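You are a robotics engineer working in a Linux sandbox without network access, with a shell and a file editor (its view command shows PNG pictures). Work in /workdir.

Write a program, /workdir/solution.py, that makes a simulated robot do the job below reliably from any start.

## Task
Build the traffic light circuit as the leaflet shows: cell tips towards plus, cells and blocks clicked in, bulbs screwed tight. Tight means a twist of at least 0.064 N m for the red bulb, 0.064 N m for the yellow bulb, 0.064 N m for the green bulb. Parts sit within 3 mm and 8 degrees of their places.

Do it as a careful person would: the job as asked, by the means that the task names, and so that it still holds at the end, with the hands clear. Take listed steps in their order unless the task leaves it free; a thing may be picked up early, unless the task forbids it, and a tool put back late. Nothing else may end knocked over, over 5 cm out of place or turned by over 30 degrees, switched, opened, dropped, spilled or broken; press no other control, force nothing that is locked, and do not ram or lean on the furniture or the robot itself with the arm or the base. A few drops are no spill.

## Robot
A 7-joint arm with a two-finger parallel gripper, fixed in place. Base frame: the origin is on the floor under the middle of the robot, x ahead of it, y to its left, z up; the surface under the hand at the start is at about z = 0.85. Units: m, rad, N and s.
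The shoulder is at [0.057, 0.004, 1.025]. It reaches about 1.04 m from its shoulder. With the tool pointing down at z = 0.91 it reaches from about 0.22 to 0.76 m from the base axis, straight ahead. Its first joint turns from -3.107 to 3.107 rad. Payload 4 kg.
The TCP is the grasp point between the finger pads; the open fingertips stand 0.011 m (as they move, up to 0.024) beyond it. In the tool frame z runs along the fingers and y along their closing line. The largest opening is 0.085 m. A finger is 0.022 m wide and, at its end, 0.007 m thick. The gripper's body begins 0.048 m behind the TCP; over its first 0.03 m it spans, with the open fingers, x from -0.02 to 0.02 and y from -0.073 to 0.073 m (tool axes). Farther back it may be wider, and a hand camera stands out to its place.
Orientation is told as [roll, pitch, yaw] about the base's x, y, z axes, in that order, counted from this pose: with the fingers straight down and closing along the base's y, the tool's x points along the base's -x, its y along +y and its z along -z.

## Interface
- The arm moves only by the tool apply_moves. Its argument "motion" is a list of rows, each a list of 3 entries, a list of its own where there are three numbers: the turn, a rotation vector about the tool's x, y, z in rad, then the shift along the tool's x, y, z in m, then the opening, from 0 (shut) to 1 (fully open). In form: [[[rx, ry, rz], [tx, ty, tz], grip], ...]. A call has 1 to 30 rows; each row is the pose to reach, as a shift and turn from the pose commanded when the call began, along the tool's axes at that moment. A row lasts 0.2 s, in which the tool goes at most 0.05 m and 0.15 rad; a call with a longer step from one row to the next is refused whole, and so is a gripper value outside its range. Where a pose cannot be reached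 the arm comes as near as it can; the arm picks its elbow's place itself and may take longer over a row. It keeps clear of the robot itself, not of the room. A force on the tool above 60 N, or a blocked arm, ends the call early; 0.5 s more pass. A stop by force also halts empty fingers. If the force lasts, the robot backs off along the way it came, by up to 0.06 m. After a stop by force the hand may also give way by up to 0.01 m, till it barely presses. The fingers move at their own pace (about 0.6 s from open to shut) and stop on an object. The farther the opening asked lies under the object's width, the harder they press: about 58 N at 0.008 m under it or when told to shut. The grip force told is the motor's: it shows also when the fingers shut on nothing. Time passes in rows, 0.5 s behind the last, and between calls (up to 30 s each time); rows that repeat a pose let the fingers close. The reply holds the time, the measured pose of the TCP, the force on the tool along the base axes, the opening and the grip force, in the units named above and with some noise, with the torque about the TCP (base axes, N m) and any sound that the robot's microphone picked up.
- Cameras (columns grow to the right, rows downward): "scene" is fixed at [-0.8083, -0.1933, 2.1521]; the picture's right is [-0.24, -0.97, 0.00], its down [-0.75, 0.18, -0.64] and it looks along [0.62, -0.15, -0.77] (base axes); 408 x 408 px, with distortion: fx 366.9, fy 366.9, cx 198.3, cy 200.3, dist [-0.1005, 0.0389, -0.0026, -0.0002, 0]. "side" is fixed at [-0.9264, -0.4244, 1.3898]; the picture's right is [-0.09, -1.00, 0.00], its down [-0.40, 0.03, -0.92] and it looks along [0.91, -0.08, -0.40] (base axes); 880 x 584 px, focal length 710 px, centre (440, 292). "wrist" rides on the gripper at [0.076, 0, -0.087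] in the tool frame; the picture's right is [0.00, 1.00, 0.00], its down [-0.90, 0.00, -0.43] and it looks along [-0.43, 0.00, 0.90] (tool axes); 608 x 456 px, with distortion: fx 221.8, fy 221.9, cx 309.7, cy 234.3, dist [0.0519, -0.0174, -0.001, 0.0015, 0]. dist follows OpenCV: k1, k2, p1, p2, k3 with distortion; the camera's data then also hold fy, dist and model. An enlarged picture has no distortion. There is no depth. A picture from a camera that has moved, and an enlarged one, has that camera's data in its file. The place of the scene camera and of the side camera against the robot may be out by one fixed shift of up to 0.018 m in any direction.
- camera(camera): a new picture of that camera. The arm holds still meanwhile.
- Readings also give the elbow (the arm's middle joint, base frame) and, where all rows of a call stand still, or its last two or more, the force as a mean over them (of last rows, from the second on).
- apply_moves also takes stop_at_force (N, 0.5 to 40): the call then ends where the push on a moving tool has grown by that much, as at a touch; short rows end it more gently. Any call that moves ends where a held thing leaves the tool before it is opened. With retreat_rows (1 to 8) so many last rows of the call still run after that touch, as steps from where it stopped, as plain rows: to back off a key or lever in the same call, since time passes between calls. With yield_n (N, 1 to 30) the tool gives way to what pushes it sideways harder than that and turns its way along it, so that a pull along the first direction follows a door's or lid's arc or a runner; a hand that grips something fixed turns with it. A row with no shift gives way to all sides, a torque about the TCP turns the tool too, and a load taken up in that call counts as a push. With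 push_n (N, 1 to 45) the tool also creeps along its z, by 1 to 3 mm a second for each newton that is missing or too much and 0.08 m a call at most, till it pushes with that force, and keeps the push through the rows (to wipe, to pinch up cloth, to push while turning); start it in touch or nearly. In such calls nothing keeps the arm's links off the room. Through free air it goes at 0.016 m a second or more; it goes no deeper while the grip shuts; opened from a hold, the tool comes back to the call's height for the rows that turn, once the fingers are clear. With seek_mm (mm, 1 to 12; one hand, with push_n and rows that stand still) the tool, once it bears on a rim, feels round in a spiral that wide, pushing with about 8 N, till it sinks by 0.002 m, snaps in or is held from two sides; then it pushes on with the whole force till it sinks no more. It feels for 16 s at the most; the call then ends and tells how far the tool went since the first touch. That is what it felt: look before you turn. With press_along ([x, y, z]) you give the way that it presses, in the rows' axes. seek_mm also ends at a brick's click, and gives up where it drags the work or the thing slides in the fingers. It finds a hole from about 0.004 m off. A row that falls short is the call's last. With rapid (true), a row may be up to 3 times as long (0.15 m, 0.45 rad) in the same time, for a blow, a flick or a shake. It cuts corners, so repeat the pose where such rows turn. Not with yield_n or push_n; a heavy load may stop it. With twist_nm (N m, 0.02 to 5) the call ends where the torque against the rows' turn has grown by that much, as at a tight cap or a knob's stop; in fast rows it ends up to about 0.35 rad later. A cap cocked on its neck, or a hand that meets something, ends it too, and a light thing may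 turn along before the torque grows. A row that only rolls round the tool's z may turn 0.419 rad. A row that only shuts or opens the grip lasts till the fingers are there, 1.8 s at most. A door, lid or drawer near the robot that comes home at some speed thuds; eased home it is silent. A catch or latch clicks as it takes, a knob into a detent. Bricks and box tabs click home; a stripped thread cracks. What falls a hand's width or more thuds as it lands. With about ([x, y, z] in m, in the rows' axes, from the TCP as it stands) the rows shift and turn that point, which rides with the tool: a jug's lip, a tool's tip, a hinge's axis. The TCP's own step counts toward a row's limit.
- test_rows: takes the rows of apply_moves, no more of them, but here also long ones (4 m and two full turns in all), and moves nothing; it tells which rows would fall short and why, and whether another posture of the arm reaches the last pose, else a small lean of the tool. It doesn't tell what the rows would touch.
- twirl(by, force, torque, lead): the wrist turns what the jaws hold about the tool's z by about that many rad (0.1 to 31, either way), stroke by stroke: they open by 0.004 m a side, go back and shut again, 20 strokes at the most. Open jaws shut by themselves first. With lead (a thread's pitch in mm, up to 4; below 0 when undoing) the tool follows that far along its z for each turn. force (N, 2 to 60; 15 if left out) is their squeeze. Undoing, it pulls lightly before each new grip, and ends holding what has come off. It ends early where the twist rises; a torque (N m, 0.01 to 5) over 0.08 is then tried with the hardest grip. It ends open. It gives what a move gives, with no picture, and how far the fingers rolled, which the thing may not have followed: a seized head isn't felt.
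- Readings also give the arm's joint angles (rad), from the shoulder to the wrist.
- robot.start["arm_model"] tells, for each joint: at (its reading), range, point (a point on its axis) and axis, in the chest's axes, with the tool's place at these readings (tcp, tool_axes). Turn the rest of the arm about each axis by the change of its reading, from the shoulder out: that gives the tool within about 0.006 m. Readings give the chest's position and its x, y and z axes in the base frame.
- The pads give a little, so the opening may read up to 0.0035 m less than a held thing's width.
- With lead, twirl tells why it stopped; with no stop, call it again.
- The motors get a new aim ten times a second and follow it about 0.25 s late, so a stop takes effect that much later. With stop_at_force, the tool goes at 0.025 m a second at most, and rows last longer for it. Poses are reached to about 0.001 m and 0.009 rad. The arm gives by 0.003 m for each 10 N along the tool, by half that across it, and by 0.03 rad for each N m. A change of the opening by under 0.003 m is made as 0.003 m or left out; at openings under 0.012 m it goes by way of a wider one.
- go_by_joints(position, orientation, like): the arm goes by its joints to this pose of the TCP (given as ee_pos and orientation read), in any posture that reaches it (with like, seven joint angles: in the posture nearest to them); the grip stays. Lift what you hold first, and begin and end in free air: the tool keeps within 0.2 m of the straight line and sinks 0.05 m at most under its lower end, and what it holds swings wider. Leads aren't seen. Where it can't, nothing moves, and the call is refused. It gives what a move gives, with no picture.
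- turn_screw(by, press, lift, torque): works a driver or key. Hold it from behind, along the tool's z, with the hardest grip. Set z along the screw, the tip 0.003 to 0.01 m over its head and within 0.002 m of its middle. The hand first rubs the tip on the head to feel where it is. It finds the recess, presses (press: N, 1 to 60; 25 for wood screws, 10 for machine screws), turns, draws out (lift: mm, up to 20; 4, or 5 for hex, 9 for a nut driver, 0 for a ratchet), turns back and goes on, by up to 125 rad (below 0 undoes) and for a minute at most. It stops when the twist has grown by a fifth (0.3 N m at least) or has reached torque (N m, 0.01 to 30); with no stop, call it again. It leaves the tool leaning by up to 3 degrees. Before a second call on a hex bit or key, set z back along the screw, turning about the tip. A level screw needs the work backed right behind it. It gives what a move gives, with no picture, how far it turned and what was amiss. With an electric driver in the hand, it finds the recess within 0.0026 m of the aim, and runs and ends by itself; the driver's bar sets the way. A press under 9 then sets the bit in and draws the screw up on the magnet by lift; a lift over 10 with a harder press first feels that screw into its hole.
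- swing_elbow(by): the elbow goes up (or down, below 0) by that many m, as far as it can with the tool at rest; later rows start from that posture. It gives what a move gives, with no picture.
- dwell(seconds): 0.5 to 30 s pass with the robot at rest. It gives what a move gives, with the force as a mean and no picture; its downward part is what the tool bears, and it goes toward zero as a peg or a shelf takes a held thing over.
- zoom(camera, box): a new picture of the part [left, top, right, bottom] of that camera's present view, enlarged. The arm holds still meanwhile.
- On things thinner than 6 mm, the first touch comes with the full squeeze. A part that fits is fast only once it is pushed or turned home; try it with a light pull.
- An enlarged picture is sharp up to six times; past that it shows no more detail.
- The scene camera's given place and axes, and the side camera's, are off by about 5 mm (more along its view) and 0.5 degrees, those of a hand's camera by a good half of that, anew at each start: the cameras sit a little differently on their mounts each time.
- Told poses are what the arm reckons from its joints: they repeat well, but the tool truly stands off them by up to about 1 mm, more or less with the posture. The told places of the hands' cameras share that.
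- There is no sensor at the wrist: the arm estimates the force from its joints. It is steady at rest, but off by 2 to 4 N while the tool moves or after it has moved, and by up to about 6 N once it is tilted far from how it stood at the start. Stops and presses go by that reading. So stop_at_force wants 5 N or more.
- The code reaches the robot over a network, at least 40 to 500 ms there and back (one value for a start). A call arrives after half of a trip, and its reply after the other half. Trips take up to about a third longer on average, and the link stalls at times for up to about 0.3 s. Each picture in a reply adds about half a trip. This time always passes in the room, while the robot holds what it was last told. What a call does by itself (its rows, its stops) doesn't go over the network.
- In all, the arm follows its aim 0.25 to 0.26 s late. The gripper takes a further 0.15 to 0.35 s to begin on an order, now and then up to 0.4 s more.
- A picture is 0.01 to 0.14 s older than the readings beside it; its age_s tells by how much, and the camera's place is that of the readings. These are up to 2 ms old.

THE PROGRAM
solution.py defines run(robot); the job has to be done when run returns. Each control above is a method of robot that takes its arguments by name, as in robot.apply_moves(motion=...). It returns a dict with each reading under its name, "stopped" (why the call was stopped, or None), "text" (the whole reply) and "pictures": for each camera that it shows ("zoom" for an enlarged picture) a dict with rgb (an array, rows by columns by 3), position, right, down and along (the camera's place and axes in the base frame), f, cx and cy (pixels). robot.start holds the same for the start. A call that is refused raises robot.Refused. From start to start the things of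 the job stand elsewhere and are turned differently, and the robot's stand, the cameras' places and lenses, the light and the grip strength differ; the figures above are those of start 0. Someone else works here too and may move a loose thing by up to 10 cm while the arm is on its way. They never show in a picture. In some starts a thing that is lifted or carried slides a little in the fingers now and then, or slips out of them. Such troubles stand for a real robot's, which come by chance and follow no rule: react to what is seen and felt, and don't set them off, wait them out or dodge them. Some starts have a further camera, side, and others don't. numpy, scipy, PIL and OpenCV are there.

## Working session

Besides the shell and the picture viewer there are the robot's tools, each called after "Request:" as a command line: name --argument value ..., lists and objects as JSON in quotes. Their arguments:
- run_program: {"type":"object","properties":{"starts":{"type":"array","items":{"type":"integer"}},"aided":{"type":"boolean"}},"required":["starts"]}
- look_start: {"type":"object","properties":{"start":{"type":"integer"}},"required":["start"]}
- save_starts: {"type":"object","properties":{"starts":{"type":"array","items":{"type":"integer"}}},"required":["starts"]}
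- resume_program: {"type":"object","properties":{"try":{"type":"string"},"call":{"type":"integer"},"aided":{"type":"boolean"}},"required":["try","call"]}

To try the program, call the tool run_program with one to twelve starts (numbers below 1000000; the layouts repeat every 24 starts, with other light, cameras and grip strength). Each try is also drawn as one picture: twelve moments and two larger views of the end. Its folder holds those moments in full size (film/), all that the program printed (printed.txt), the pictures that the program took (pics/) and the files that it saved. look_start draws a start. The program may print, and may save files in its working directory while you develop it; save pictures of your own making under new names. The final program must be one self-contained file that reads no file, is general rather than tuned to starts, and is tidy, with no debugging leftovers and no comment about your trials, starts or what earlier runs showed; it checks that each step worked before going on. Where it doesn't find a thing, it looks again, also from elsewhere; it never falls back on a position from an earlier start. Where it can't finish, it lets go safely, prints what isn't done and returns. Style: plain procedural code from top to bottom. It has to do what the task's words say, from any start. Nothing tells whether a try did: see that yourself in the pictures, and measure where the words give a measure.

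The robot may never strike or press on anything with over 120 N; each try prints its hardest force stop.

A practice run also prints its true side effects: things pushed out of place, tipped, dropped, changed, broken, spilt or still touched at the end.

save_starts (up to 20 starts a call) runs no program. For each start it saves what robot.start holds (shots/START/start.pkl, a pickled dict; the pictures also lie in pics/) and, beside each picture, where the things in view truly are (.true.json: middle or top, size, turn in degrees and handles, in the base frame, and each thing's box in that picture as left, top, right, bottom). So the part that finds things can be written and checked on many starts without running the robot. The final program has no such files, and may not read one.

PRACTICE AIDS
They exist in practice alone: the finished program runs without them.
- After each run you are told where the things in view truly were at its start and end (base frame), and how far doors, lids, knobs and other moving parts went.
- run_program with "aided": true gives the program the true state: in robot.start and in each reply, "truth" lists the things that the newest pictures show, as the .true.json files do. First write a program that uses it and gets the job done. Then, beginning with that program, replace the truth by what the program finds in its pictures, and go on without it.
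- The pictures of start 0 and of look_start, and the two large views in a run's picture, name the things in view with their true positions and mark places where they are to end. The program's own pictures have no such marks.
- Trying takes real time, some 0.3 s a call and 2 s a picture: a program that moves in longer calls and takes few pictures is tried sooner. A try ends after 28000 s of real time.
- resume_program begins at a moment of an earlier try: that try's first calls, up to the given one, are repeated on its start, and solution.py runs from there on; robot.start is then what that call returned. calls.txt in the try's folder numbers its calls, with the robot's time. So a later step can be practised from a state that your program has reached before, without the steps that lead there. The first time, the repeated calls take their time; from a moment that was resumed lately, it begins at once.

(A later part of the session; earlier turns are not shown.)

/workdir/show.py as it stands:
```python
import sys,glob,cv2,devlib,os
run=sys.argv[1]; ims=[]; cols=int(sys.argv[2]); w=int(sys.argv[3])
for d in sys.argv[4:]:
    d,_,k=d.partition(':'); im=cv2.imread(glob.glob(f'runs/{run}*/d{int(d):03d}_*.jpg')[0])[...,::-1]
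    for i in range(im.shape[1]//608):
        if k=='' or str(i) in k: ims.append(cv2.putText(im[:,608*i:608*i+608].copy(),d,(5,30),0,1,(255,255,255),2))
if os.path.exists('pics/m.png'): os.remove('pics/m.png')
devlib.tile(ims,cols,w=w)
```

```bash
cd /workdir; ls; ls -d */033* 033* 2>/dev/null; cat lg.sh; cat src/80_look.py
```

```text
__pycache__
build.py
chk.sh
data
dev_run.py
devlib.py
e1.py
e10.py
e11.py
e12.py
e13.py
e2.py
e3.py
e4.py
e5.py
e6.py
e7.py
e8.py
e9.py
edit.py
final_v1.py
lg.sh
lib.py
main.py
mkdev.sh
mont.py
pics
runs
shots
show.py
solution.py
src
src_v1
src_v2
src_v3
src_v4
start0
t1.py
t_b.py
t_board.py
t_cal.py
t_cal2.py
t_col.py
t_dims.py
t_dir.py
t_find.py
t_first.py
t_fit.py
t_hand.py
t_map.py
t_mem.py
t_parts.py
t_plan.py
t_room.py
t_room2.py
t_same.py
t_slack.py
t_slack2.py
t_spot.py
t_sv.py
tr.py
runs/033_start57
runs/033_start59
runs/033_start63
runs/033_start68
runs/033_start81
runs/033_start95
#!/bin/sh
# compact log: lg.sh RUN [from] [to]
awk -v a=${2:-0} -v b=${3:-99999} '{t=($1+0>0)?$1+0:t} t>=a&&t<=b' runs/$1/log.txt | grep -v -E "refit|  spot|took|hand sh.* \[0.0, 0.0, 0.0\]|twist" | sed -E 's/^ *([0-9]+)\.[0-9] +/\1 /; s/, /,/g; s/\.0\b//g; s/look_for/LF/; s/ block//; s/  +/ /g; s/the twist at the wrist rose to the torque asked for/T/; s/stopped in row 2: //' | cut -c1-120
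# ---------------------------------------------------------------- looking round

FAR_BOX, HAND_BOX = (152, 40, 456, 268), (158, 100, 462, 328)
SWEEP = -150 * DEG, 60 * DEG
IN_LINE = 0.3 * MM, 0.3 * MM, 4 * MM, 0.01, 0.01, 0.01
UNMOVED = 0.3 * MM, 0.3 * MM, 0.3 * MM, 0.002, 0.005, 0.002
SLID = 0.2 * MM, 0.3 * MM, 3 * MM, 0.002, 0.005, 0.002
TWISTED = 0.2 * MM, 0.3 * MM, 3 * MM, 0.002, 0.1, 0.002


def stations(job, point, count):
    """Tool poses from which the camera has a clear view of the point, from sides far apart."""
    angle, radius = polar(job.arm, point)
    options, chosen = [], []
    for way in (np.arange(0, 360, 45) + 17 * job.troubles) * DEG:
        out = np.clip(min(radius, 0.64) + 0.11 * np.cos(way), 0.2, 0.68)
        side = 0.11 * np.sin(way) / out
        for height in (1.15, 1.22, 1.33):
            lean = np.arctan2(radius * np.cos(side) - out, height - point[2]) + 12 * DEG
            pose = lookout(job, angle + side, out, height, lean)
            roomy = margins_kept(job, stack([pose]), hand_points(job.gap), 0.025)[0] == len(MARGINS)
            if roomy and posture(job.arm, pose)[1] > 0.1:
                eye = place(pose, job.mount[0])
                hidden = margins_kept(job, stack([ORIGIN]), np.linspace(point, eye, 60)[4:], 0)[0] < 3
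                options.append((pose, eye, 0.15 * hidden + 0.4 * height + 0.1 * length(pose[0] - job.tool[0])))
                break
    while options and len(chosen) < count:
        worth = [min([0.18] + [length(eye - other[1]) for other in chosen]) - flaw for _, eye, flaw in options]
        chosen.append(options.pop(np.argmax(worth)))
    return [pose for pose, _, _ in chosen]


def look_at(job, point, radius, count=3):
    views = []
    for pose in stations(job, point, count):
        go_to_look(job, pose)
        views.append(close_picture(job, point, radius))
    if not views:
        raise Trouble("the camera cannot get near")
    return views


def refit(job, base, views):
    """Updates the pose of the board or a tray, where the pictures show enough of it."""
    pose, matched, looked = fit_flat(base, views, (3 * MM, 2 * MM, 1.2 * MM))
    needed = max(0.4 * looked, 16) if base is job.board else 0.25 * looked * (looked > 40)
    if matched < needed * (1 - 0.2 * job.troubles):
        raise Moved(f"the {base.name} is not where it was")
    if matched > 25:
        base.pose = pose


def spot_board_again(job, views, sharp, yaws):
    """Fits the board from where it was and from where the views suggest; tells how many marks then match."""
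    guesses = job.board, spot_board(job, views, yaws)
    fits = [fit_flat(board, sharp, np.array([8, 6, 4, 3, 2]) * MM) for board in guesses]
    job.board.pose, matched, _ = max(fits, key=lambda fit: fit[1])
    return matched


def go_to_look(job, pose):
    """Goes to a pose for a picture, or as near to it as the arm gets."""
    try:
        travel(job, pose)
    except Trouble:
        if job.reply["stopped"]:
            raise


def picture_board(job, side, out, height, lean, twist):
    """A picture of the board from this far to its side and beyond it; None if the arm has no posture for that."""
    angle, radius = polar(job.arm, job.board.pose[0])
    pose = lookout(job, angle + side, np.clip(radius + out, 0.3, 0.72), height, lean * DEG, twist)
    if height < 1.3 and posture(job.arm, pose)[1] < 0:
        return None
    go_to_look(job, pose)
    return close_picture(job, job.board.pose[0], 0.16 if height > 1.3 else 0.11)


def find_board(job):
    """Looks round for the circuit board, then measures it and the wrist camera from near by."""
    ahead, views, yaws = polar(job.arm, job.tool[0])[0], [], np.arange(0, 360, 3) * DEG
    unwind(job)
    for turns in ((0, 45, -45), (-90, 90), (22, -22), (-67, 67)):
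        for angle in turns:
            go_to_look(job, lookout(job, np.clip(ahead + angle * DEG, *SWEEP), 0.32, 1.33, 15 * DEG))
            views.append(wide_picture(job))
        job.board = spot_board(job, views, yaws)
        near = [picture_board(job, 0, -0.04, 1.33, 12, 0)]
        if spot_board_again(job, near, near, yaws) < 100:
            continue
        near += [picture_board(job, *way) for way in ((0, -0.04, 1.14, 20, 0), (0.2, -0.04, 1.14, 0, 2.0),
                                                      (0, 0.12, 1.14, -10, 0), (-0.2, -0.04, 1.14, 0, -2.0))]
        job.board_views = [view for view in near if view]
        if calibrate(job, job.board_views) > 0.7:
            job.balance = white_balance(job.board_views, job.board)
            return
        job.mount_error = ORIGIN
    raise Trouble("the circuit board was not found")


def survey(job):
    """Pictures the whole work place from high up, and finds the board, the trays, the loose parts and the clutter."""
    job.surveys += 1
    middle, job.far_views, sharp = polar(job.arm, job.board.pose[0])[0] + (job.surveys % 3 - 1) * 9 * DEG, [], []
    for radius, lean, sweep, count in ((0.3, 12, 62, 5), (0.42, 15, -69, 7), (0.6, 15, 57, 7)):
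        for angle in np.linspace(-sweep, sweep, count):
            bearing = np.clip(middle + angle * DEG, *SWEEP)
            go_to_look(job, lookout(job, bearing, radius, min(1 + radius, 1.33), lean * DEG))
            job.far_views.append(wide_picture(job))
            sharp.append(enlarged_picture(job, FAR_BOX))
    before = job.board.pose
    spot_board_again(job, job.far_views, sharp, yaw_of(before) + np.arange(-60, 61, 2) * DEG)
    if job.surveys == 1:
        calibrate(job, sharp + job.board_views * int(apart(before, job.board.pose)[0] < 6 * MM))
        for view in job.far_views:
            view.pose = chain(view.told, job.mount_error)
    trays = spot_trays(job, sharp)
    for old, new in zip(job.trays, trays):
        old.pose = new.pose
    job.trays = job.trays or trays
    find_parts(job, sharp)
    job.surveyed, job.clutter, job.stale = known_shapes(job), None, not job.trays and job.surveys < 3
    chart_room(job)


def body_colour(kind):
    return kind.pieces[0].colour


def look_alikes(kind):
    return [other for other in KINDS if body_colour(other) == body_colour(kind)]


def least_value(kind):
    """The likeness that a match must have; a bulb seen from its end is small."""
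    return 150 if is_bulb(kind) else 200


def is_taken(job, point, kind):
    """Whether a part of this body colour is already fast at the point."""
    return any(part.fast and body_colour(part.kind) == body_colour(kind) and length((part.pose[0] - point)[:2]) < 0.03
               for part in job.parts)


def find_parts(job, views):
    """Gives each loose part the pose of its best match in the pictures, if any, and the patches that it may be."""
    for part in job.parts:
        part.pose = chain(job.board.pose, part.slot) if part.fast else None
    loose = [part for part in job.parts if not part.fast]
    for colour in sorted({body_colour(part.kind) for part in loose}):
        mine = [part for part in loose if body_colour(part.kind) == colour]
        leads = [point for point in patches(job, views, colour) if not is_taken(job, point, mine[0].kind)][:8]
        matches = [identify(job, views, look_alikes(mine[0].kind), point) for point in leads]
        matches = [match for match in matches if match.value > least_value(mine[0].kind)
                   and match.share > (0.15 if ground(job, match.pose[0][None]) > TABLE else 0.46)]
        for exact, part in product((True, False), mine):
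            part.leads = leads
            best = max((match for match in matches if match.kind is part.kind or not exact),
                       key=lambda match: match.value, default=None)
            if best and part.pose is None:
                part.pose = best.pose
                matches = [match for match in matches if length(match.pose[0] - best.pose[0]) > 0.018]


def seems_upright(kind, cosine):
    """Whether a measured tilt allows that the part is upright; a bulb's tilt hardly shows when its base is hidden."""
    return cosine > np.cos((50 if is_bulb(kind) else 20) * DEG)


def settled(job, views, kind, pose):
    """The pose, set upright and at its known height if the part stands in a tray's hole."""
    for spot in holes_for(job, kind):
        if length(pose[0] - pose_of(spot)[0]) < 9 * MM and seems_upright(kind, pose[1][2, 2]):
            upright = np.r_[pose[0][:2], pose_of(spot)[0][2]], turn_onto(pose[1][:, 2], Z) @ pose[1]
            return fit_edges(job, views, kind, upright, (0.01, 0.01, 0, 0, 0, 0.3))[0]
    return pose


def match_at(job, part, point):
    """The part, or one like it, as close pictures show it at a point, with these pictures; or None."""
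    guesses = [] if part.pose is None else [part.pose]
    for _ in range(2):
        views = look_at(job, point, 0.045)
        matches = []
        for lift in (0, 25 * MM):
            matches.append(identify(job, views, look_alikes(part.kind), point, lift, guesses))
            if matches[-1].share > max(0.5 - 0.02 * job.troubles, 0.42) and matches[-1].value > least_value(part.kind):
                return matches[-1], views
        match = max(matches, key=lambda match: match.value)
        if match.value < least_value(part.kind) or match.share < 0.3:
            break
        point = match.pose[0] + MM
    return None, views


def look_for(job, part, point):
    """Looks closely at a point; True if the part is there. Another part found there is noted, too."""
    chart_room(job, part)
    match, views = match_at(job, part, point)
    if match is None:
        return False
    owner = part if match.kind is part.kind else next(other for other in job.parts if other.kind is match.kind)
    if owner.fast or is_taken(job, match.pose[0], part.kind):
        return False
    for other in job.parts:
        if not other.fast and other.pose is not None and length(other.pose[0] - match.pose[0]) < 0.015:
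            other.pose = owner.pose
    owner.pose = settled(job, views, match.kind, match.pose)
    column, row = np.rint(map_cells(match.pose[0])).astype(int)
    if job.clutter[row - 4:row + 5, column - 4:column + 5].max() > TABLE + MM:
        job.surveyed, job.clutter = job.surveyed + shapes_of(match.kind, match.pose), None
    return owner is part


def locate(job, part):
    """Measures a loose part where it was last seen, or else wherever the survey showed its colour."""
    if part.pose is not None and look_for(job, part, part.pose[0]):
        return
    if part.pose is None or part.searched:
        part.pose = None
        for point in part.leads[:5]:
            if not is_taken(job, point, part.kind) and look_for(job, part, point):
                return
    part.pose, part.searched = None, True
    raise Moved("it is not where it was looked for")


def over_seat(job, part):
    """How far the part stands above its seat in the board, or None if it is not in line with that."""
    if part.pose is None:
        return None
    seat = chain(job.board.pose, part.slot)
    offset, fits = part.pose[0] - seat[0], np.einsum("ij,ij->j", seat[1], part.pose[1])
    square = seems_upright(part.kind, fits[2]) and (is_round(part.kind) or abs(fits[0]) > np.cos(10 * DEG))
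    return offset[2] if square and length(offset[:2]) < 5 * MM and abs(offset[2]) < 14 * MM else None


def coloured_share(job, view, kind, pose):
    """How much of the body's colour the picture shows where the body would be at this pose."""
    body = drawn(job, view, kind, *stack([pose]), 1.0)[0] == 1
    return colour_map(job, view, body_colour(kind))[body].sum() / (body.sum() + 1)


def stands_proud(job, part, pose, slack):
    """Whether the pose is too high over the part's seat; a loose cell stands far higher than a loose block."""
    return pose[0][2] - place(job.board.pose, part.slot[0])[2] > slack + MM * (part.kind is CELL)


def looks_seated(job, part):
    """Whether one picture from where the hand is leaves no doubt that the part is in its seat."""
    view = close_picture(job, place(job.board.pose, part.slot[0]), 0.06)
    refit(job, job.board, [view])
    seat = chain(job.board.pose, part.slot)
    pose = fit_edges(job, [view], part.kind, seat, IN_LINE)[0]
    low = is_bulb(part.kind) or not stands_proud(job, part, pose, 1.3 * MM)
    return low and coloured_share(job, view, part.kind, seat) > 0.65


def inspect(job, parts, point, radius):
    """Measures the board and parts that should be in it; one that is gone or stands proud no longer counts as fast."""
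    chart_room(job)
    views = look_at(job, point, radius)
    refit(job, job.board, views)
    for part in parts:
        seat, bulb = chain(job.board.pose, part.slot), is_bulb(part.kind)
        fits = [fit_edges(job, views, part.kind, shifted(seat, Z * rise * MM), IN_LINE) for rise in (0, 4, 8)]
        pose, share = max(fits, key=lambda fit: fit[1])
        part.pose = pose if share > 0.45 and not bulb else seat
        there = np.median([coloured_share(job, view, part.kind, part.pose) for view in views]) > 0.55
        part.seen_in = there and (part.fast or bulb or share > 0.45)
        part.fast = part.fast and there and (part.presses > 1 or not stands_proud(job, part, part.pose, MM))


def outline_seen(job, view, kind, pose, reach):
    """Marks on a part's outline, and how much each tells of a slide in the fingers: sharp edges that run across do."""
    marks, _ = edge_marks(job, view, kind, pose, reach)
    if not marks:
        raise Trouble("the camera does not show it in the fingers")
    return marks, np.concatenate([ramp(mark.strengths, 0, 0.15) * mark.normals[:, 1] ** 2 for mark in marks])


def held_outline(job, view):
    marks, weights = outline_seen(job, view, job.held.kind, chain(view.tool, job.hold), 1.5 * MM)
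    return Record(pixels=np.vstack([mark.pixels for mark in marks]), weights=weights, down=-Z @ view.tool[1])


def slid_pose(job, view):
    """The pose to which the part has slid in the fingers, and the share of its outline that then matches."""
    kind, guess, axes = job.held.kind, chain(view.tool, job.hold), view.tool[1]
    scores = likeness(job, [view], kind, guess[0])
    downs = np.array([-Z @ axes, job.outline.down, Z]) * [1, 0, 1]
    slides = (np.arange(-4, 17, 2)[:, None, None] * MM * downs).reshape(-1, 3)
    fits = [fit_edges(job, [view], kind, guess, UNMOVED, axes)]
    for pitch in [0] if is_bulb(kind) else np.array([0, -7, 7, -16, 16, -27, 27]) * DEG:
        slid = stack([nudged(guess, np.r_[slide, 0, pitch, 0], axes) for slide in slides])
        best = select(slid, scores(*slid).argmax())
        fits.append(fit_edges(job, [view], kind, best, TWISTED if pitch else SLID, axes))
    values = np.maximum(scores(*stack([pose for pose, _ in fits])), 0)
    for k, (pose, _) in enumerate(fits):
        marks, weights = outline_seen(job, view, kind, pose, 0.8 * MM)
        values[k] *= weights @ np.exp(-(misses(pose, marks) / (0.35 * MM)) ** 2) * (1.2, 1.0, 0.7)[min(k, 2)]
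    return fits[values.argmax()]


def holds_nothing(job):
    return job.gap < 8 * MM or job.reply["grip_force"] < 4


def look_at_hand(job):
    """Measures the part just taken, and later again if its outline has moved in the picture; returns the picture."""
    if holds_nothing(job):
        raise Trouble("it has slipped out of the fingers")
    view = enlarged_picture(job, HAND_BOX)
    if job.outline is None:
        pose, share = fit_edges(job, [view], job.held.kind, chain(view.tool, job.hold), UNMOVED, view.tool[1])
    else:
        gaps = length(job.outline.pixels[:, None] - held_outline(job, view).pixels).min(1, initial=np.inf)
        if job.outline.weights @ (gaps < 1.4) > 0.42 * job.outline.weights.sum():
            return view
        pose, share = slid_pose(job, view)
    if share > 0.25:
        job.hold = chain(invert(view.tool), pose)
    job.outline = held_outline(job, view)
    return view
```

```bash
cd /workdir; ls runs/033_start95 | head -30; grep -n -E "^ *(11[0-9][0-9]|12[0-9][0-9]|13[0-4][0-9])\." runs/033_start95/log.txt | cut -c1-220 | sed -n 1,80p; tail -40 runs/033_start95/printed.txt | cut -c1-200
```

```text
calls.txt
d001_look.jpg
d001_look_0.pkl
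d001_look_1.pkl
d001_look_2.pkl
d002_reach.jpg
d002_reach_0.pkl
d003_hand.jpg
d003_hand_0.pkl
d004_hand.jpg
d004_hand_0.pkl
d005_seat.jpg
d005_seat_0.pkl
d006_look.jpg
d006_look_0.pkl
d006_look_1.pkl
d006_look_2.pkl
d007_reach.jpg
d007_reach_0.pkl
d008_hand.jpg
d008_hand_0.pkl
d009_hand.jpg
d009_hand_0.pkl
d010_seat.jpg
d010_seat_0.pkl
d011_look.jpg
d011_look_0.pkl
d011_look_1.pkl
d011_look_2.pkl
d012_look.jpg
157:1112.4 survey [[96.9, -513.8], [511.2, -98.9]] missing []
158:1158.5 look_for yellow bulb True  sh0.75 v1305 tilt97 r0.56 [-0.4, 0.2, -0.3] err[2, -1, -1] tt96 d062
159:1158.5   grip 2.7 w27 -37/0 m5 > stand
160:1166.2     refit tray 228/286 [0.1, 0.2] -0.11
161:1176.6   reached sh0.77 [-1.7, 1.8, -0.1]  d063
162:1178.0   hand sh0.31 [0.5, -0.7, 0.4] [-0.0, -0.0, 0.0] err[1, 0, -1] tt96 d064
163:1180.0   took gap 26.4 22N  q3 -0.16
164:1180.0   spot stand +60/0
165:1189.6   hand sh0.58 [0.0, 0.0, 0.0] [0.0, 0.0, 0.0] err[0, 1, 1] tt2 d065
166:1189.6     refit tray 73/116 [-0.7, 0.4] 0.08
167:1194.0   touch left 0.7 [-3.0, 3.0, 1.0]  
168:1208.2 look_for yellow bulb True  sh0.67 v915 tilt7 r0.56 [2.3, -0.1, -0.4] err[1, -1, -1] tt0 d066
169:1208.2   grip 0.0 w27 +0/0 m5 > fit
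170:1221.0   reached sh1.00 [-1.3, -1.1, -0.8]  d067
171:1222.5   hand sh0.23 [0.3, -0.4, 0.1] [-0.0, 0.1, -0.0] err[2, 0, 0] tt0 d068
172:1224.6   took gap 26.9 23N  q3 0.28
173:1224.6   spot fit +0/0
174:1232.7   hand sh0.32 [0.0, 0.0, 0.0] [0.0, 0.0, 0.0] err[-1, 0, 0] tt1 d069
175:1232.7     refit circu 116/142 [-0.0, 0.4] -0.08
176:1236.3   touch left 8.0 [1.0, 1.0, -1.0]  
177:1254.3   SOUGHT left -0.2 [0.6, -3.2, -11.2]  
178:1257.5     refit circu 67/76 [-0.1, 0.2] -0.02
179:1257.5 seated yellow bulb True  c0.95 dz0.3 err[-1, 3, -5] tt4 d070
180:1260.7     refit circu 109/139 [0.3, -0.1] 0.02
181:1331.1   twirl 12.235 the twist at the wrist rose to the torque asked for 938.4
182:1337.7   twist 0.14
183:1339.1     refit circu 74/92 [0.1, 0.1] -0.01
184:1339.1 seated yellow bulb True fast c0.92 dz-1.6 err[1, 2, -2] tt3 d071
185:1349.6 look_for green bulb True  sh0.67 v686 tilt11 r0.61 [-1.2, 0.9, 2.2] err[2, -1, -1] tt0 d072
186:1349.6   grip 0.0 w27 +0/0 m5 > fit
blue fuse block: it is not where it was looked for
yellow bulb: the tray is not where it was
The circuit is built.
```

```bash
cd /workdir; cat dev_run.py
```

```text
"dev wrapper: logs and saves pictures"
import sys,os,time,pickle,traceback; sys.path.insert(0,'/workdir')
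import numpy as np, cv2
import main as m, devlib
N=[0]; J=[None]
def desc(tool):
    t=np.degrees(np.arccos(min(1,-tool[1][2,2]))); return '%+.0f/%.0f'%(t*(1 if tool[1][2,0]>=0 else -1),np.degrees(np.arcsin(abs(tool[1][2,1]))))
def log(*a):
    j=J[0]; print('%6.1f'%(j.reply.get('clock',0) if j else 0),*a,flush=True)
def wrap(name,after=None,before=None):
    f=getattr(m,name)
    def g(*a,**k):
        b=before(*a,**k) if before else None
        try: r=f(*a,**k)
        except m.Trouble:
            if after and name in('look_at_hand','reach_for'): dump(name+'_bad')
            raise
        if after: after(r,b,*a,**k)
        return r
    setattr(m,name,g)
VIEWS=[]
def dump(tag,n=1,kind=None,pose=None):
    j=J[0]; N[0]+=1; ims=[]
    for i,v in enumerate(VIEWS[-n:]):
        devlib.save('d%03d_%s_%d'%(N[0],tag,i),v,kind=kind and kind.name,fit=pose,hold=getattr(j,'hold',None),balance=getattr(j,'balance',None),bases=[b.pose for b in(j.board,*j.trays)])
        ims.append(devlib.overlay(j,v,kind,pose) if kind else v.rgb)
    cv2.imwrite('d%03d_%s.jpg'%(N[0],tag),np.hstack(ims)[...,::-1]); return 'd%03d'%N[0]
def mm(v): return np.round(np.array(v)*1000,1).tolist()
def versus(kind,pose):
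    T=[t for t in TRUTH.values() if t['name'].replace('bulb holder','holder') in kind.name or t['name']==kind.name]
    if not T: return ''
    c=devlib.true_centre(kind,pose); t=min(T,key=lambda t:np.linalg.norm(c-t['centre']))
    return 'err%s tt%s'%(np.round((c-t['centre'])*1000).astype(int).tolist(),t['tilt'])
TRUTH={}
def a_view(r,b,job,pic):
    J[0]=job; VIEWS.append(r); del VIEWS[:-40]
class Spy:
    def __init__(s,r): s.r=r
    def __getattr__(s,n):
        f=getattr(s.r,n)
        if n not in('zoom','camera'): return f
        def g(**k):
            reply=f(**k)
            if reply.get('truth'): TRUTH.clear(); TRUTH.update(enumerate(reply['truth']))
            return reply
        return g
wrap('make_view',a_view)
SH=[None]
def a_fit(r,b,*a,**k): SH[0]=(r[1],a[2],r[0])
wrap('fit_edges',a_fit)
LASTID=[None]
wrap('identify',lambda r,b,*a:LASTID.__setitem__(0,r))
wrap('calibrate',lambda r,b,job,v:log('calibrate %.2f'%r,mm(job.board.pose[0]),mm(job.mount_error[0]),np.round(m.turn_of(job.mount_error[1])/m.DEG,2)))
def a_survey(r,b,job):
    log('survey',[mm(t.pose[0][:2]) for t in job.trays],'missing',[p.kind.name for p in job.parts if p.pose is None])
    cv2.imwrite('map%d.jpg'%job.surveys,devlib.show_heights(job,job.room[1],half=(0.65,0.36))[...,::-1])
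    os.makedirs('sv%d'%job.surveys,exist_ok=True)
    for i,v in enumerate(VIEWS[-38:]): devlib.save('sv%d/%02d'%(job.surveys,i),v,balance=job.balance,bases=[b.pose for b in(job.board,*job.trays)])
wrap('survey',a_survey)
def a_look_for(r,b,job,part,point):
    f=LASTID[0]; f=f if f and f.share else None
    log('look_for',part.kind.name,r,f and '%s sh%.2f v%.0f tilt%.0f r%.2f'%(f.kind.name if f.kind is not part.kind else '',f.share,f.value,np.degrees(np.arccos(f.pose[1][2,2])),m.polar(job.arm,f.pose[0])[1]),f and mm(f.pose[0]-point),versus(part.kind,part.pose) if r else '',dump('look',3,f and f.kind,f and f.pose))
wrap('look_for',a_look_for)
wrap('choose_grip',lambda r,b,job,part:r and log('  grip %.1f w%.0f %s m%d > %s'%(r.price,r.width*1000,desc(r.tool),m.margins_kept(job,m.stack([r.tool]),m.hand_points(r.width+m.SPARE_GAP),0.0014)[0],r.spot.use if r.square else 'OBLIQUE')))
wrap('choose_spot',lambda r,b,job,part,s:r and log('  spot',r.use,desc(m.chain(m.pose_of(r),m.invert(job.hold)))))
wrap('reach_for',lambda r,b,job,part,tool,w:log('  reached sh%.2f'%SH[0][0],mm(job.tool[0]-tool[0]),job.reply['stopped'] or '',dump('reach',1,part.kind,SH[0][2])))
wrap('take',lambda r,b,job,part:log('  took gap %.1f %.0fN'%(job.gap*1000,job.reply['grip_force']),job.reply['stopped'] or '','q3 %.2f'%job.reply['joint angles'][2]))
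def a_hand(r,b,job):
    k=job.held.kind; p=m.chain(r.tool,job.hold)
    log('  hand sh%.2f'%m.fit_edges(job,[r],k,p,m.UNMOVED)[1],mm(job.hold[0]-b[0]),np.round(m.turn_of(job.hold[1]@b[1].T)/m.DEG,1).tolist(),versus(k,p),dump('hand',1,k,p))
wrap('look_at_hand',a_hand,lambda job:job.hold)
FF=[None]
wrap('fit_flat',lambda r,b,*a:FF.__setitem__(0,r))
wrap('refit',lambda r,b,job,base,v:log('    refit',base.name[:5],'%d/%d'%FF[0][1:],mm((FF[0][0][0]-b[0])[:2]),'%.2f'%((np.degrees(m.yaw_of(FF[0][0])-m.yaw_of(b))+180)%360-180)),lambda job,base,v:base.pose)
G=[None]
wrap('line_up',lambda r,b,job,s:G.__setitem__(0,r))
def a_follow(r,b,job,poses,**o):
    if 'seek_mm' in o: log('  SOUGHT left %.1f'%((job.tool[0][2]-G[0][0][2])*1000),mm(job.tool[0]-b[0]),(job.reply['stopped'] or '')[:60],job.sounds)
    elif job.reply['stopped'] and 'stop_at_force' not in o: log('  STOPPED',job.reply['stopped'][:90],np.round(job.reply['wrist_force']).tolist(),mm(job.tool[0]))
wrap('follow',a_follow,lambda job,*a,**k:job.tool)

wrap('touch_down',lambda r,b,job,goal:log('  touch left %.1f'%((job.tool[0][2]-goal[0][2])*1000),np.round(job.reply['wrist_force']).tolist(),'' if r else 'NOTHING FELT',job.sounds))
def a_seated(r,b,job,p):
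    seat=m.chain(job.board.pose,p.slot)
    log('seated',p.kind.name,r,'fast' if p.fast else '','c%.2f dz%.1f'%(m.coloured_share(job,VIEWS[-1],p.kind,seat),(SH[0][2][0][2]-seat[0][2])*1000),versus(p.kind,seat),dump('seat',1,p.kind,seat))
wrap('looks_seated',a_seated)
class Cap(BaseException): pass
CAP=2900
FM=[0]
def a_keep(r,b,job,reply):
    if reply.get('clock',0)>CAP: raise Cap()
    FM[0]=max(FM[0],reply['wrist_force'][2])
    if reply.get('heard') and reply['heard']!='snap': log('    HEARD',reply['heard'])
    if 'out of reach' in reply['text'] and 'short by' in reply['text']: log('    SHORT',reply['text'].split('out of reach')[1][33:120].split('\n')[0],np.round(reply['joint angles'],1).tolist())
    if 'fingers rolled' in reply: log('  twirl',reply['fingers rolled'],reply['stopped'],mm(job.tool[0])[2])
wrap('keep',a_keep)
wrap('press',lambda r,b,job,f:log('  pressed',r,'sank %.1f'%((b-job.tool[0][2])*1000),'max %.0f now %.0f'%(FM[0],job.reply['wrist_force'][2])),lambda job,f:(FM.__setitem__(0,0),job.tool[0][2])[1])
wrap('twist_felt',lambda r,b,job:log('  twist %.2f'%r))
wrap('unwind',lambda r,b,job:log('  UNWIND from',np.round(b,2).tolist(),'to',np.round(job.reply['joint angles'],2).tolist()),lambda job:job.reply['joint angles'])
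def a_inspect(r,b,job,parts,point,radius):
    for p in parts:
        seat=m.chain(job.board.pose,p.slot)
        log('inspect',p.kind.name,'in' if p.seen_in else 'NOT IN','fast' if p.fast else '',mm(p.pose[0]-seat[0]),'%.0fdeg'%np.degrees(np.arccos(min(1,p.pose[1][:,2]@seat[1][:,2]))),'sh%.2f c%.2f'%(m.fit_edges(job,VIEWS[-3:],p.kind,p.pose,m.IN_LINE)[1],np.median([m.coloured_share(job,v,p.kind,p.pose) for v in VIEWS[-3:]])),dump('insp',3,p.kind,p.pose) if len(parts)==1 else '')
    if len(parts)>1: dump('final',3)
wrap('inspect',a_inspect)
def run(robot):
    t=time.process_time(); w=time.time()
    try: m.run(Spy(robot))
    except Cap: print('CAP')
    except Exception: print(traceback.format_exc()[-600:])
    import resource; log('cpu %.0f wall %.0f mem %d'%(time.process_time()-t,time.time()-w,resource.getrusage(0).ru_maxrss/1024))
```

```bash
cd /workdir; python3 show.py 033_start95 3 500 067 068 069 070 071 109:0; ls runs/033_start95 | grep -v "^d[0-9]"; python3 - <<'E'
import re
t=open('/workdir/runs/033_start95/calls.txt').read().splitlines()
print(len(t))
for l in t:
    m=re.search(r'(\d+\.\d+)',l)
    if m and 1228<float(m.group(1))<1342: print(l[:200])
E
```

```text
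calls.txt
film
film.png
log.txt
map1.jpg
map2.jpg
map3.jpg
pics
printed.txt
solution.py
sv1
sv2
sv3
952
696 1231.5 s apply_moves
697 1232.7 s apply_moves
698 1232.9 s zoom
699 1236.3 s apply_moves
700 1254.3 s apply_moves
701 1256.2 s apply_moves
702 1257.5 s apply_moves
703 1257.8 s zoom
704 1259.5 s apply_moves
705 1260.7 s apply_moves
706 1260.9 s zoom
707 1264.3 s apply_moves
708 1331.1 s twirl
709 1332.7 s apply_moves
710 1333.8 s apply_moves
711 1335.2 s dwell
712 1336.4 s apply_moves
713 1337.7 s dwell
714 1339.1 s apply_moves
715 1339.4 s zoom
```

View /workdir/pics/m.png

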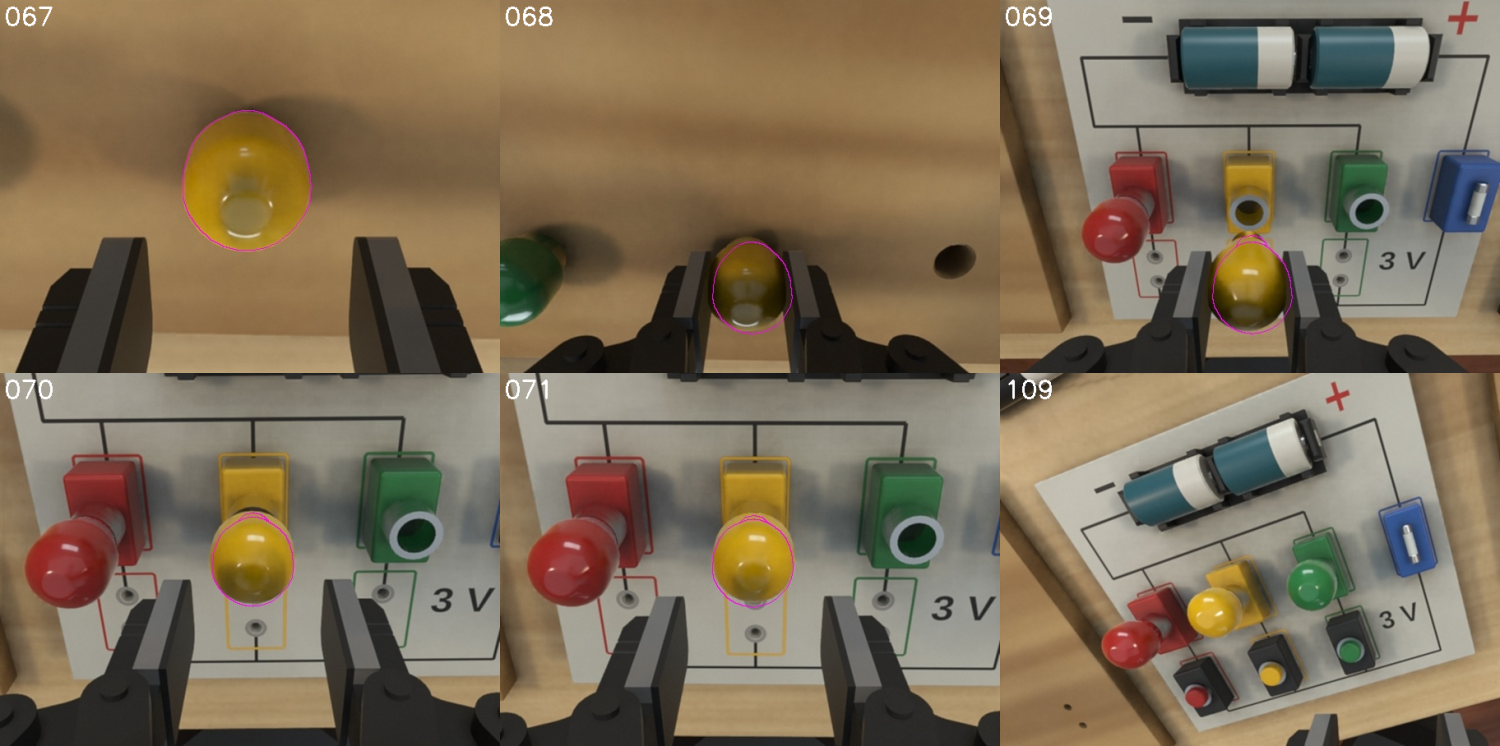

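```bash
cd /workdir; python3 - <<'E'
import re,glob,collections
rows=[]
for f in sorted(glob.glob('runs/0[2-3]*/log.txt')):
    if int(f[5:8])<25: continue
    L=open(f).read().splitlines()
    last=None
    for l in L:
        m=re.search(r'pressed (\w+) sank (\S+) max (\d+) now (\S+)',l)
        if m: last=(m.group(1),float(m.group(2)),int(m.group(3)))
        m=re.search(r'seated (.*?) (True|False) +(fast)? *c(\S+) dz(\S+) err\[(.*?)\] tt(\d+)',l)
        if m and last and 'bulb' not in m.group(1).replace('bulb holder','holder'):
            e=[int(x) for x in m.group(6).split(',')]
            rows.append((f[5:-8],m.group(1),last,m.group(2),m.group(3),float(m.group(5)),e[2],int(m.group(7)))); last=None
for kind in ('holder','button','fuse','cell'):
    print(kind)
    c=collections.defaultdict(collections.Counter)
    for r in rows:
        if kind in r[1] and r[2][0]=='True': c[r[2][2]//5*5][r[6]]+=1
    for k in sorted(c): print('  max',k,dict(sorted(c[k].items())))
print([r for r in rows if r[2][0]!='True' or r[3]!='True'])
print([r for r in rows if 'holder' in r[1] and r[6]<0])
E
```

```text
holder
  max 15 {0: 12}
  max 20 {-2: 1, -1: 2, 0: 27}
  max 25 {0: 27}
  max 30 {0: 32}
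  max 35 {0: 15}
  max 40 {0: 1}
button
  max 20 {0: 11}
  max 25 {0: 28}
  max 30 {0: 11}
  max 35 {0: 22}
  max 40 {0: 20}
  max 45 {0: 20}
  max 50 {0: 1}
fuse
  max 20 {0: 6}
  max 25 {0: 9}
  max 30 {0: 2}
  max 35 {0: 11}
  max 40 {0: 12}
  max 45 {0: 1}
  max 50 {0: 1}
cell
  max 5 {-1: 2, 0: 2}
  max 10 {-1: 11, 0: 53}
  max 15 {-1: 4, 0: 11}
  max 20 {0: 1}
[('025_start7', 'round cell', ('False', 15.1, 51), 'False', None, 6.3, -9, 41), ('025_start7', 'round cell', ('False', 0.1, 53), 'False', None, 7.8, -9, 175), ('025_start7', 'round cell', ('False', 15.1, 49), 'False', None, 3.3, -9, 133), ('025_start7', 'round cell', ('False', 15.6, 46), 'False', None, 5.1, -9, 64), ('027_start34', 'yellow holder', ('True', 5.8, 23), 'False', 'fast', 3.8, -2, 0), ('028_start28', 'round cell', ('True', 6.4, 18), 'False', 'fast', 1.3, 0, 61), ('028_start42', 'round cell', ('True', 5.4, 12), 'False', 'fast', 1.6, 0, 2), ('028_start43', 'round cell', ('True', 6.2, 13), 'False', 'fast', 1.5, -1, 2), ('028_start44', 'round cell', ('True', 6.6, 18), 'False', 'fast', 1.5, 0, 2), ('029_start45', 'round cell', ('True', 5.8, 17), 'False', 'fast', 1.8, -1, 10), ('029_start49', 'red holder', ('True', 7.6, 21), 'False', 'fast', 1.6, 0, 0), ('029_start49', 'green holder', ('True', 4.4, 26), 'False', 'fast', 1.4, 0, 0), ('032_start57', 'yellow button block', ('False', 0.0, 51), 'True', 'fast', -0.6, 0, 0)]
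[('026_start16', 'yellow holder', ('True', 13.1, 23), 'True', 'fast', 1.2, -1, 0), ('027_start34', 'yellow holder', ('True', 5.8, 23), 'False', 'fast', 3.8, -2, 0), ('033_start95', 'yellow holder', ('True', 6.0, 23), 'True', 'fast', -0.3, -1, 0)]
```

```bash
cd /workdir; awk '$2>540 && $2<566' runs/033_start95/calls.txt; cat src/20_arm.py | sed -n 60,143p; cat mkdev.sh
```

```text
327 541.8 s apply_moves
328 544.9 s apply_moves
329 545.9 s apply_moves
330 546.2 s zoom
331 549.8 s apply_moves
332 550.8 s apply_moves
333 551.8 s apply_moves
334 552.7 s apply_moves
335 553.7 s apply_moves
336 554.6 s apply_moves
337 555.7 s apply_moves
338 556.8 s apply_moves
339 557.9 s apply_moves
340 559.7 s apply_moves
341 561.0 s apply_moves
342 561.3 s zoom
343 564.8 s apply_moves
344 565.0 s zoom
def tool_pose(reply):
    return np.array(reply["ee_pos"]), Rotation.from_euler("xyz", reply["orientation"]).as_matrix() @ DOWN


def keep(job, reply):
    """Takes over the readings of a reply."""
    job.reply = reply
    job.tool = tool_pose(reply)
    job.gap = reply["finger_gap"]
    job.sounds += str(reply.get("heard", ""))
    return reply


def follow(job, poses, **options):
    """Runs through the poses, a row each; False if the move was stopped or fell short."""
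    origin = job.tool
    for first in range(0, len(poses), 30):
        some = poses[first:first + 30]
        steps = [chain(invert(origin), pose) for pose in some]
        rows = [[turn_of(step[1]).tolist(), step[0].tolist(), job.opening / FULL_GAP] for step in steps]
        reply = keep(job, job.robot.apply_moves(motion=rows, **options))
        if reply["stopped"] or "out of reach" in reply["text"]:
            return False
        origin = some[-1]
    return True


def between(a, b, stride=0.04, swing=0.13):
    """Poses on the straight way from a (left out) to b."""
    distance, angle = apart(a, b)
    count = int(max(distance / stride, angle / swing)) + 1
    spin = turn_of(a[1].T @ b[1])
    return [(a[0] + (b[0] - a[0]) * k, a[1] @ turn(spin * k)) for k in np.arange(1, count + 1) / count]


def move(job, pose, stride=0.04, **options):
    return follow(job, between(job.tool, pose, stride), **options)


def set_opening(job, opening):
    job.opening = float(np.clip(opening, 0.0, FULL_GAP))
    follow(job, [job.tool])


def unwind(job):
    """Rises well above the work and goes by the joints into the plain posture, with the elbow up."""
    move(job, within_reach(job.arm, shifted(job.tool, Z * (1.22 - job.tool[0][2]))))
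    angle = polar(job.arm, job.tool[0])[0]
    for side, radius in product((0, 0.3, -0.3), (0.36, 0.5)):
        pose = lookout(job, angle + side, radius, 1.33)
        angles = Rotation.from_matrix(pose[1] @ DOWN).as_euler("xyz")
        try:
            keep(job, job.robot.go_by_joints(position=pose[0].tolist(), orientation=angles.tolist(),
                                             like=posture(job.arm, pose)[0].tolist()))
            return
        except job.robot.Refused:
            continue


def lift_elbow(job, slack):
    """Swings the elbow back up if it has strayed from its highest place by more than slack."""
    swing, pitch = posture(job.arm, job.tool)[0][:2]
    highest = job.arm.foot + Z * job.arm.height + turn(Z * swing) @ turn(Y * pitch) @ Z * job.arm.links[0]
    if length(job.reply["elbow"] - highest) > slack:
        keep(job, job.robot.swing_elbow(by=0.3))


def swing_path(job, start, goal):
    """Poses from start round the arm's first axis to goal, turned the way that the joints allow."""
    ends = []
    for pose, joints in ((start, np.array(job.reply["joint angles"])), (goal, posture(job.arm, goal)[0])):
        ends.append([*polar(job.arm, pose[0]), pose[0][2], *turn_of(joint_axes(joints).T @ pose[1]), *joints])
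    fine = []
    for angle, radius, height, *turns in np.linspace(*ends, 61):
        position = job.arm.foot + [radius * np.cos(angle), radius * np.sin(angle), height]
        fine.append(within_reach(job.arm, (position, joint_axes(turns[3:]) @ turn(turns[:3]))))
    path, last = [], start
    for pose, after in zip(fine[1:], fine[2:] + [None]):
        if after is None or max(np.array(apart(last, after)) / (0.04, 0.13)) > 1:
            path += between(last, pose)
            last = pose
    return path


#!/bin/sh
# freezes the present source into a dev solution.py
cd /workdir && python3 build.py && printf 'import sys; sys.path.insert(0,"/workdir")\nimport io,contextlib\nfrom dev_run import run as _run\ndef run(robot):\n    with open("log.txt","w") as f, contextlib.redirect_stdout(f): _run(robot)\n    print("".join(l for l in open("log.txt") if not l[:6].strip().replace(".","").isdigit())[-700:])\n' > solution.py
```

```bash
cd /workdir; cat > solution.py <<'E'
import numpy as np
from scipy.spatial.transform import Rotation
DOWN=np.diag([-1.,1,-1])
def run(robot):
    r=robot.start
    def R(r): return Rotation.from_euler('xyz',r['orientation']).as_matrix()@DOWN
    def truth():
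        z=robot.camera(camera='wrist')
        return [(np.round(np.array(t['centre'])*1000,1).tolist(),t.get('tilt')) for t in z['truth'] if 'yellow' in t['name'] and 'holder' in t['name']]
    print(r['ee_pos'],r['wrist_force'],r['finger_gap'],truth())
    for k in range(9):
        d=R(r).T@np.array([0,0,-0.003])
        r=robot.apply_moves(motion=[[[0,0,0],d.tolist(),0]])
        print(k,np.round(np.array(r['ee_pos'])*1000,1).tolist(),np.round(r['wrist_force']).tolist(),r.get('heard'),r['stopped'],truth())
        if r['wrist_force'][2]>45: break
    for k in range(4):
        if r['wrist_force'][2]>10:
            d=R(r).T@np.array([0,0,(r['wrist_force'][2]-5)*0.0003])
            r=robot.apply_moves(motion=[[[0,0,0],d.tolist(),0]])
            print('up',np.round(np.array(r['ee_pos'])*1000,1).tolist(),np.round(r['wrist_force']).tolist(),r.get('heard'),truth())
    r=robot.apply_moves(motion=[[[0,0,0],[0,0,0],0.62]])
    print('open',truth())
E
```

```text
(no output)
```

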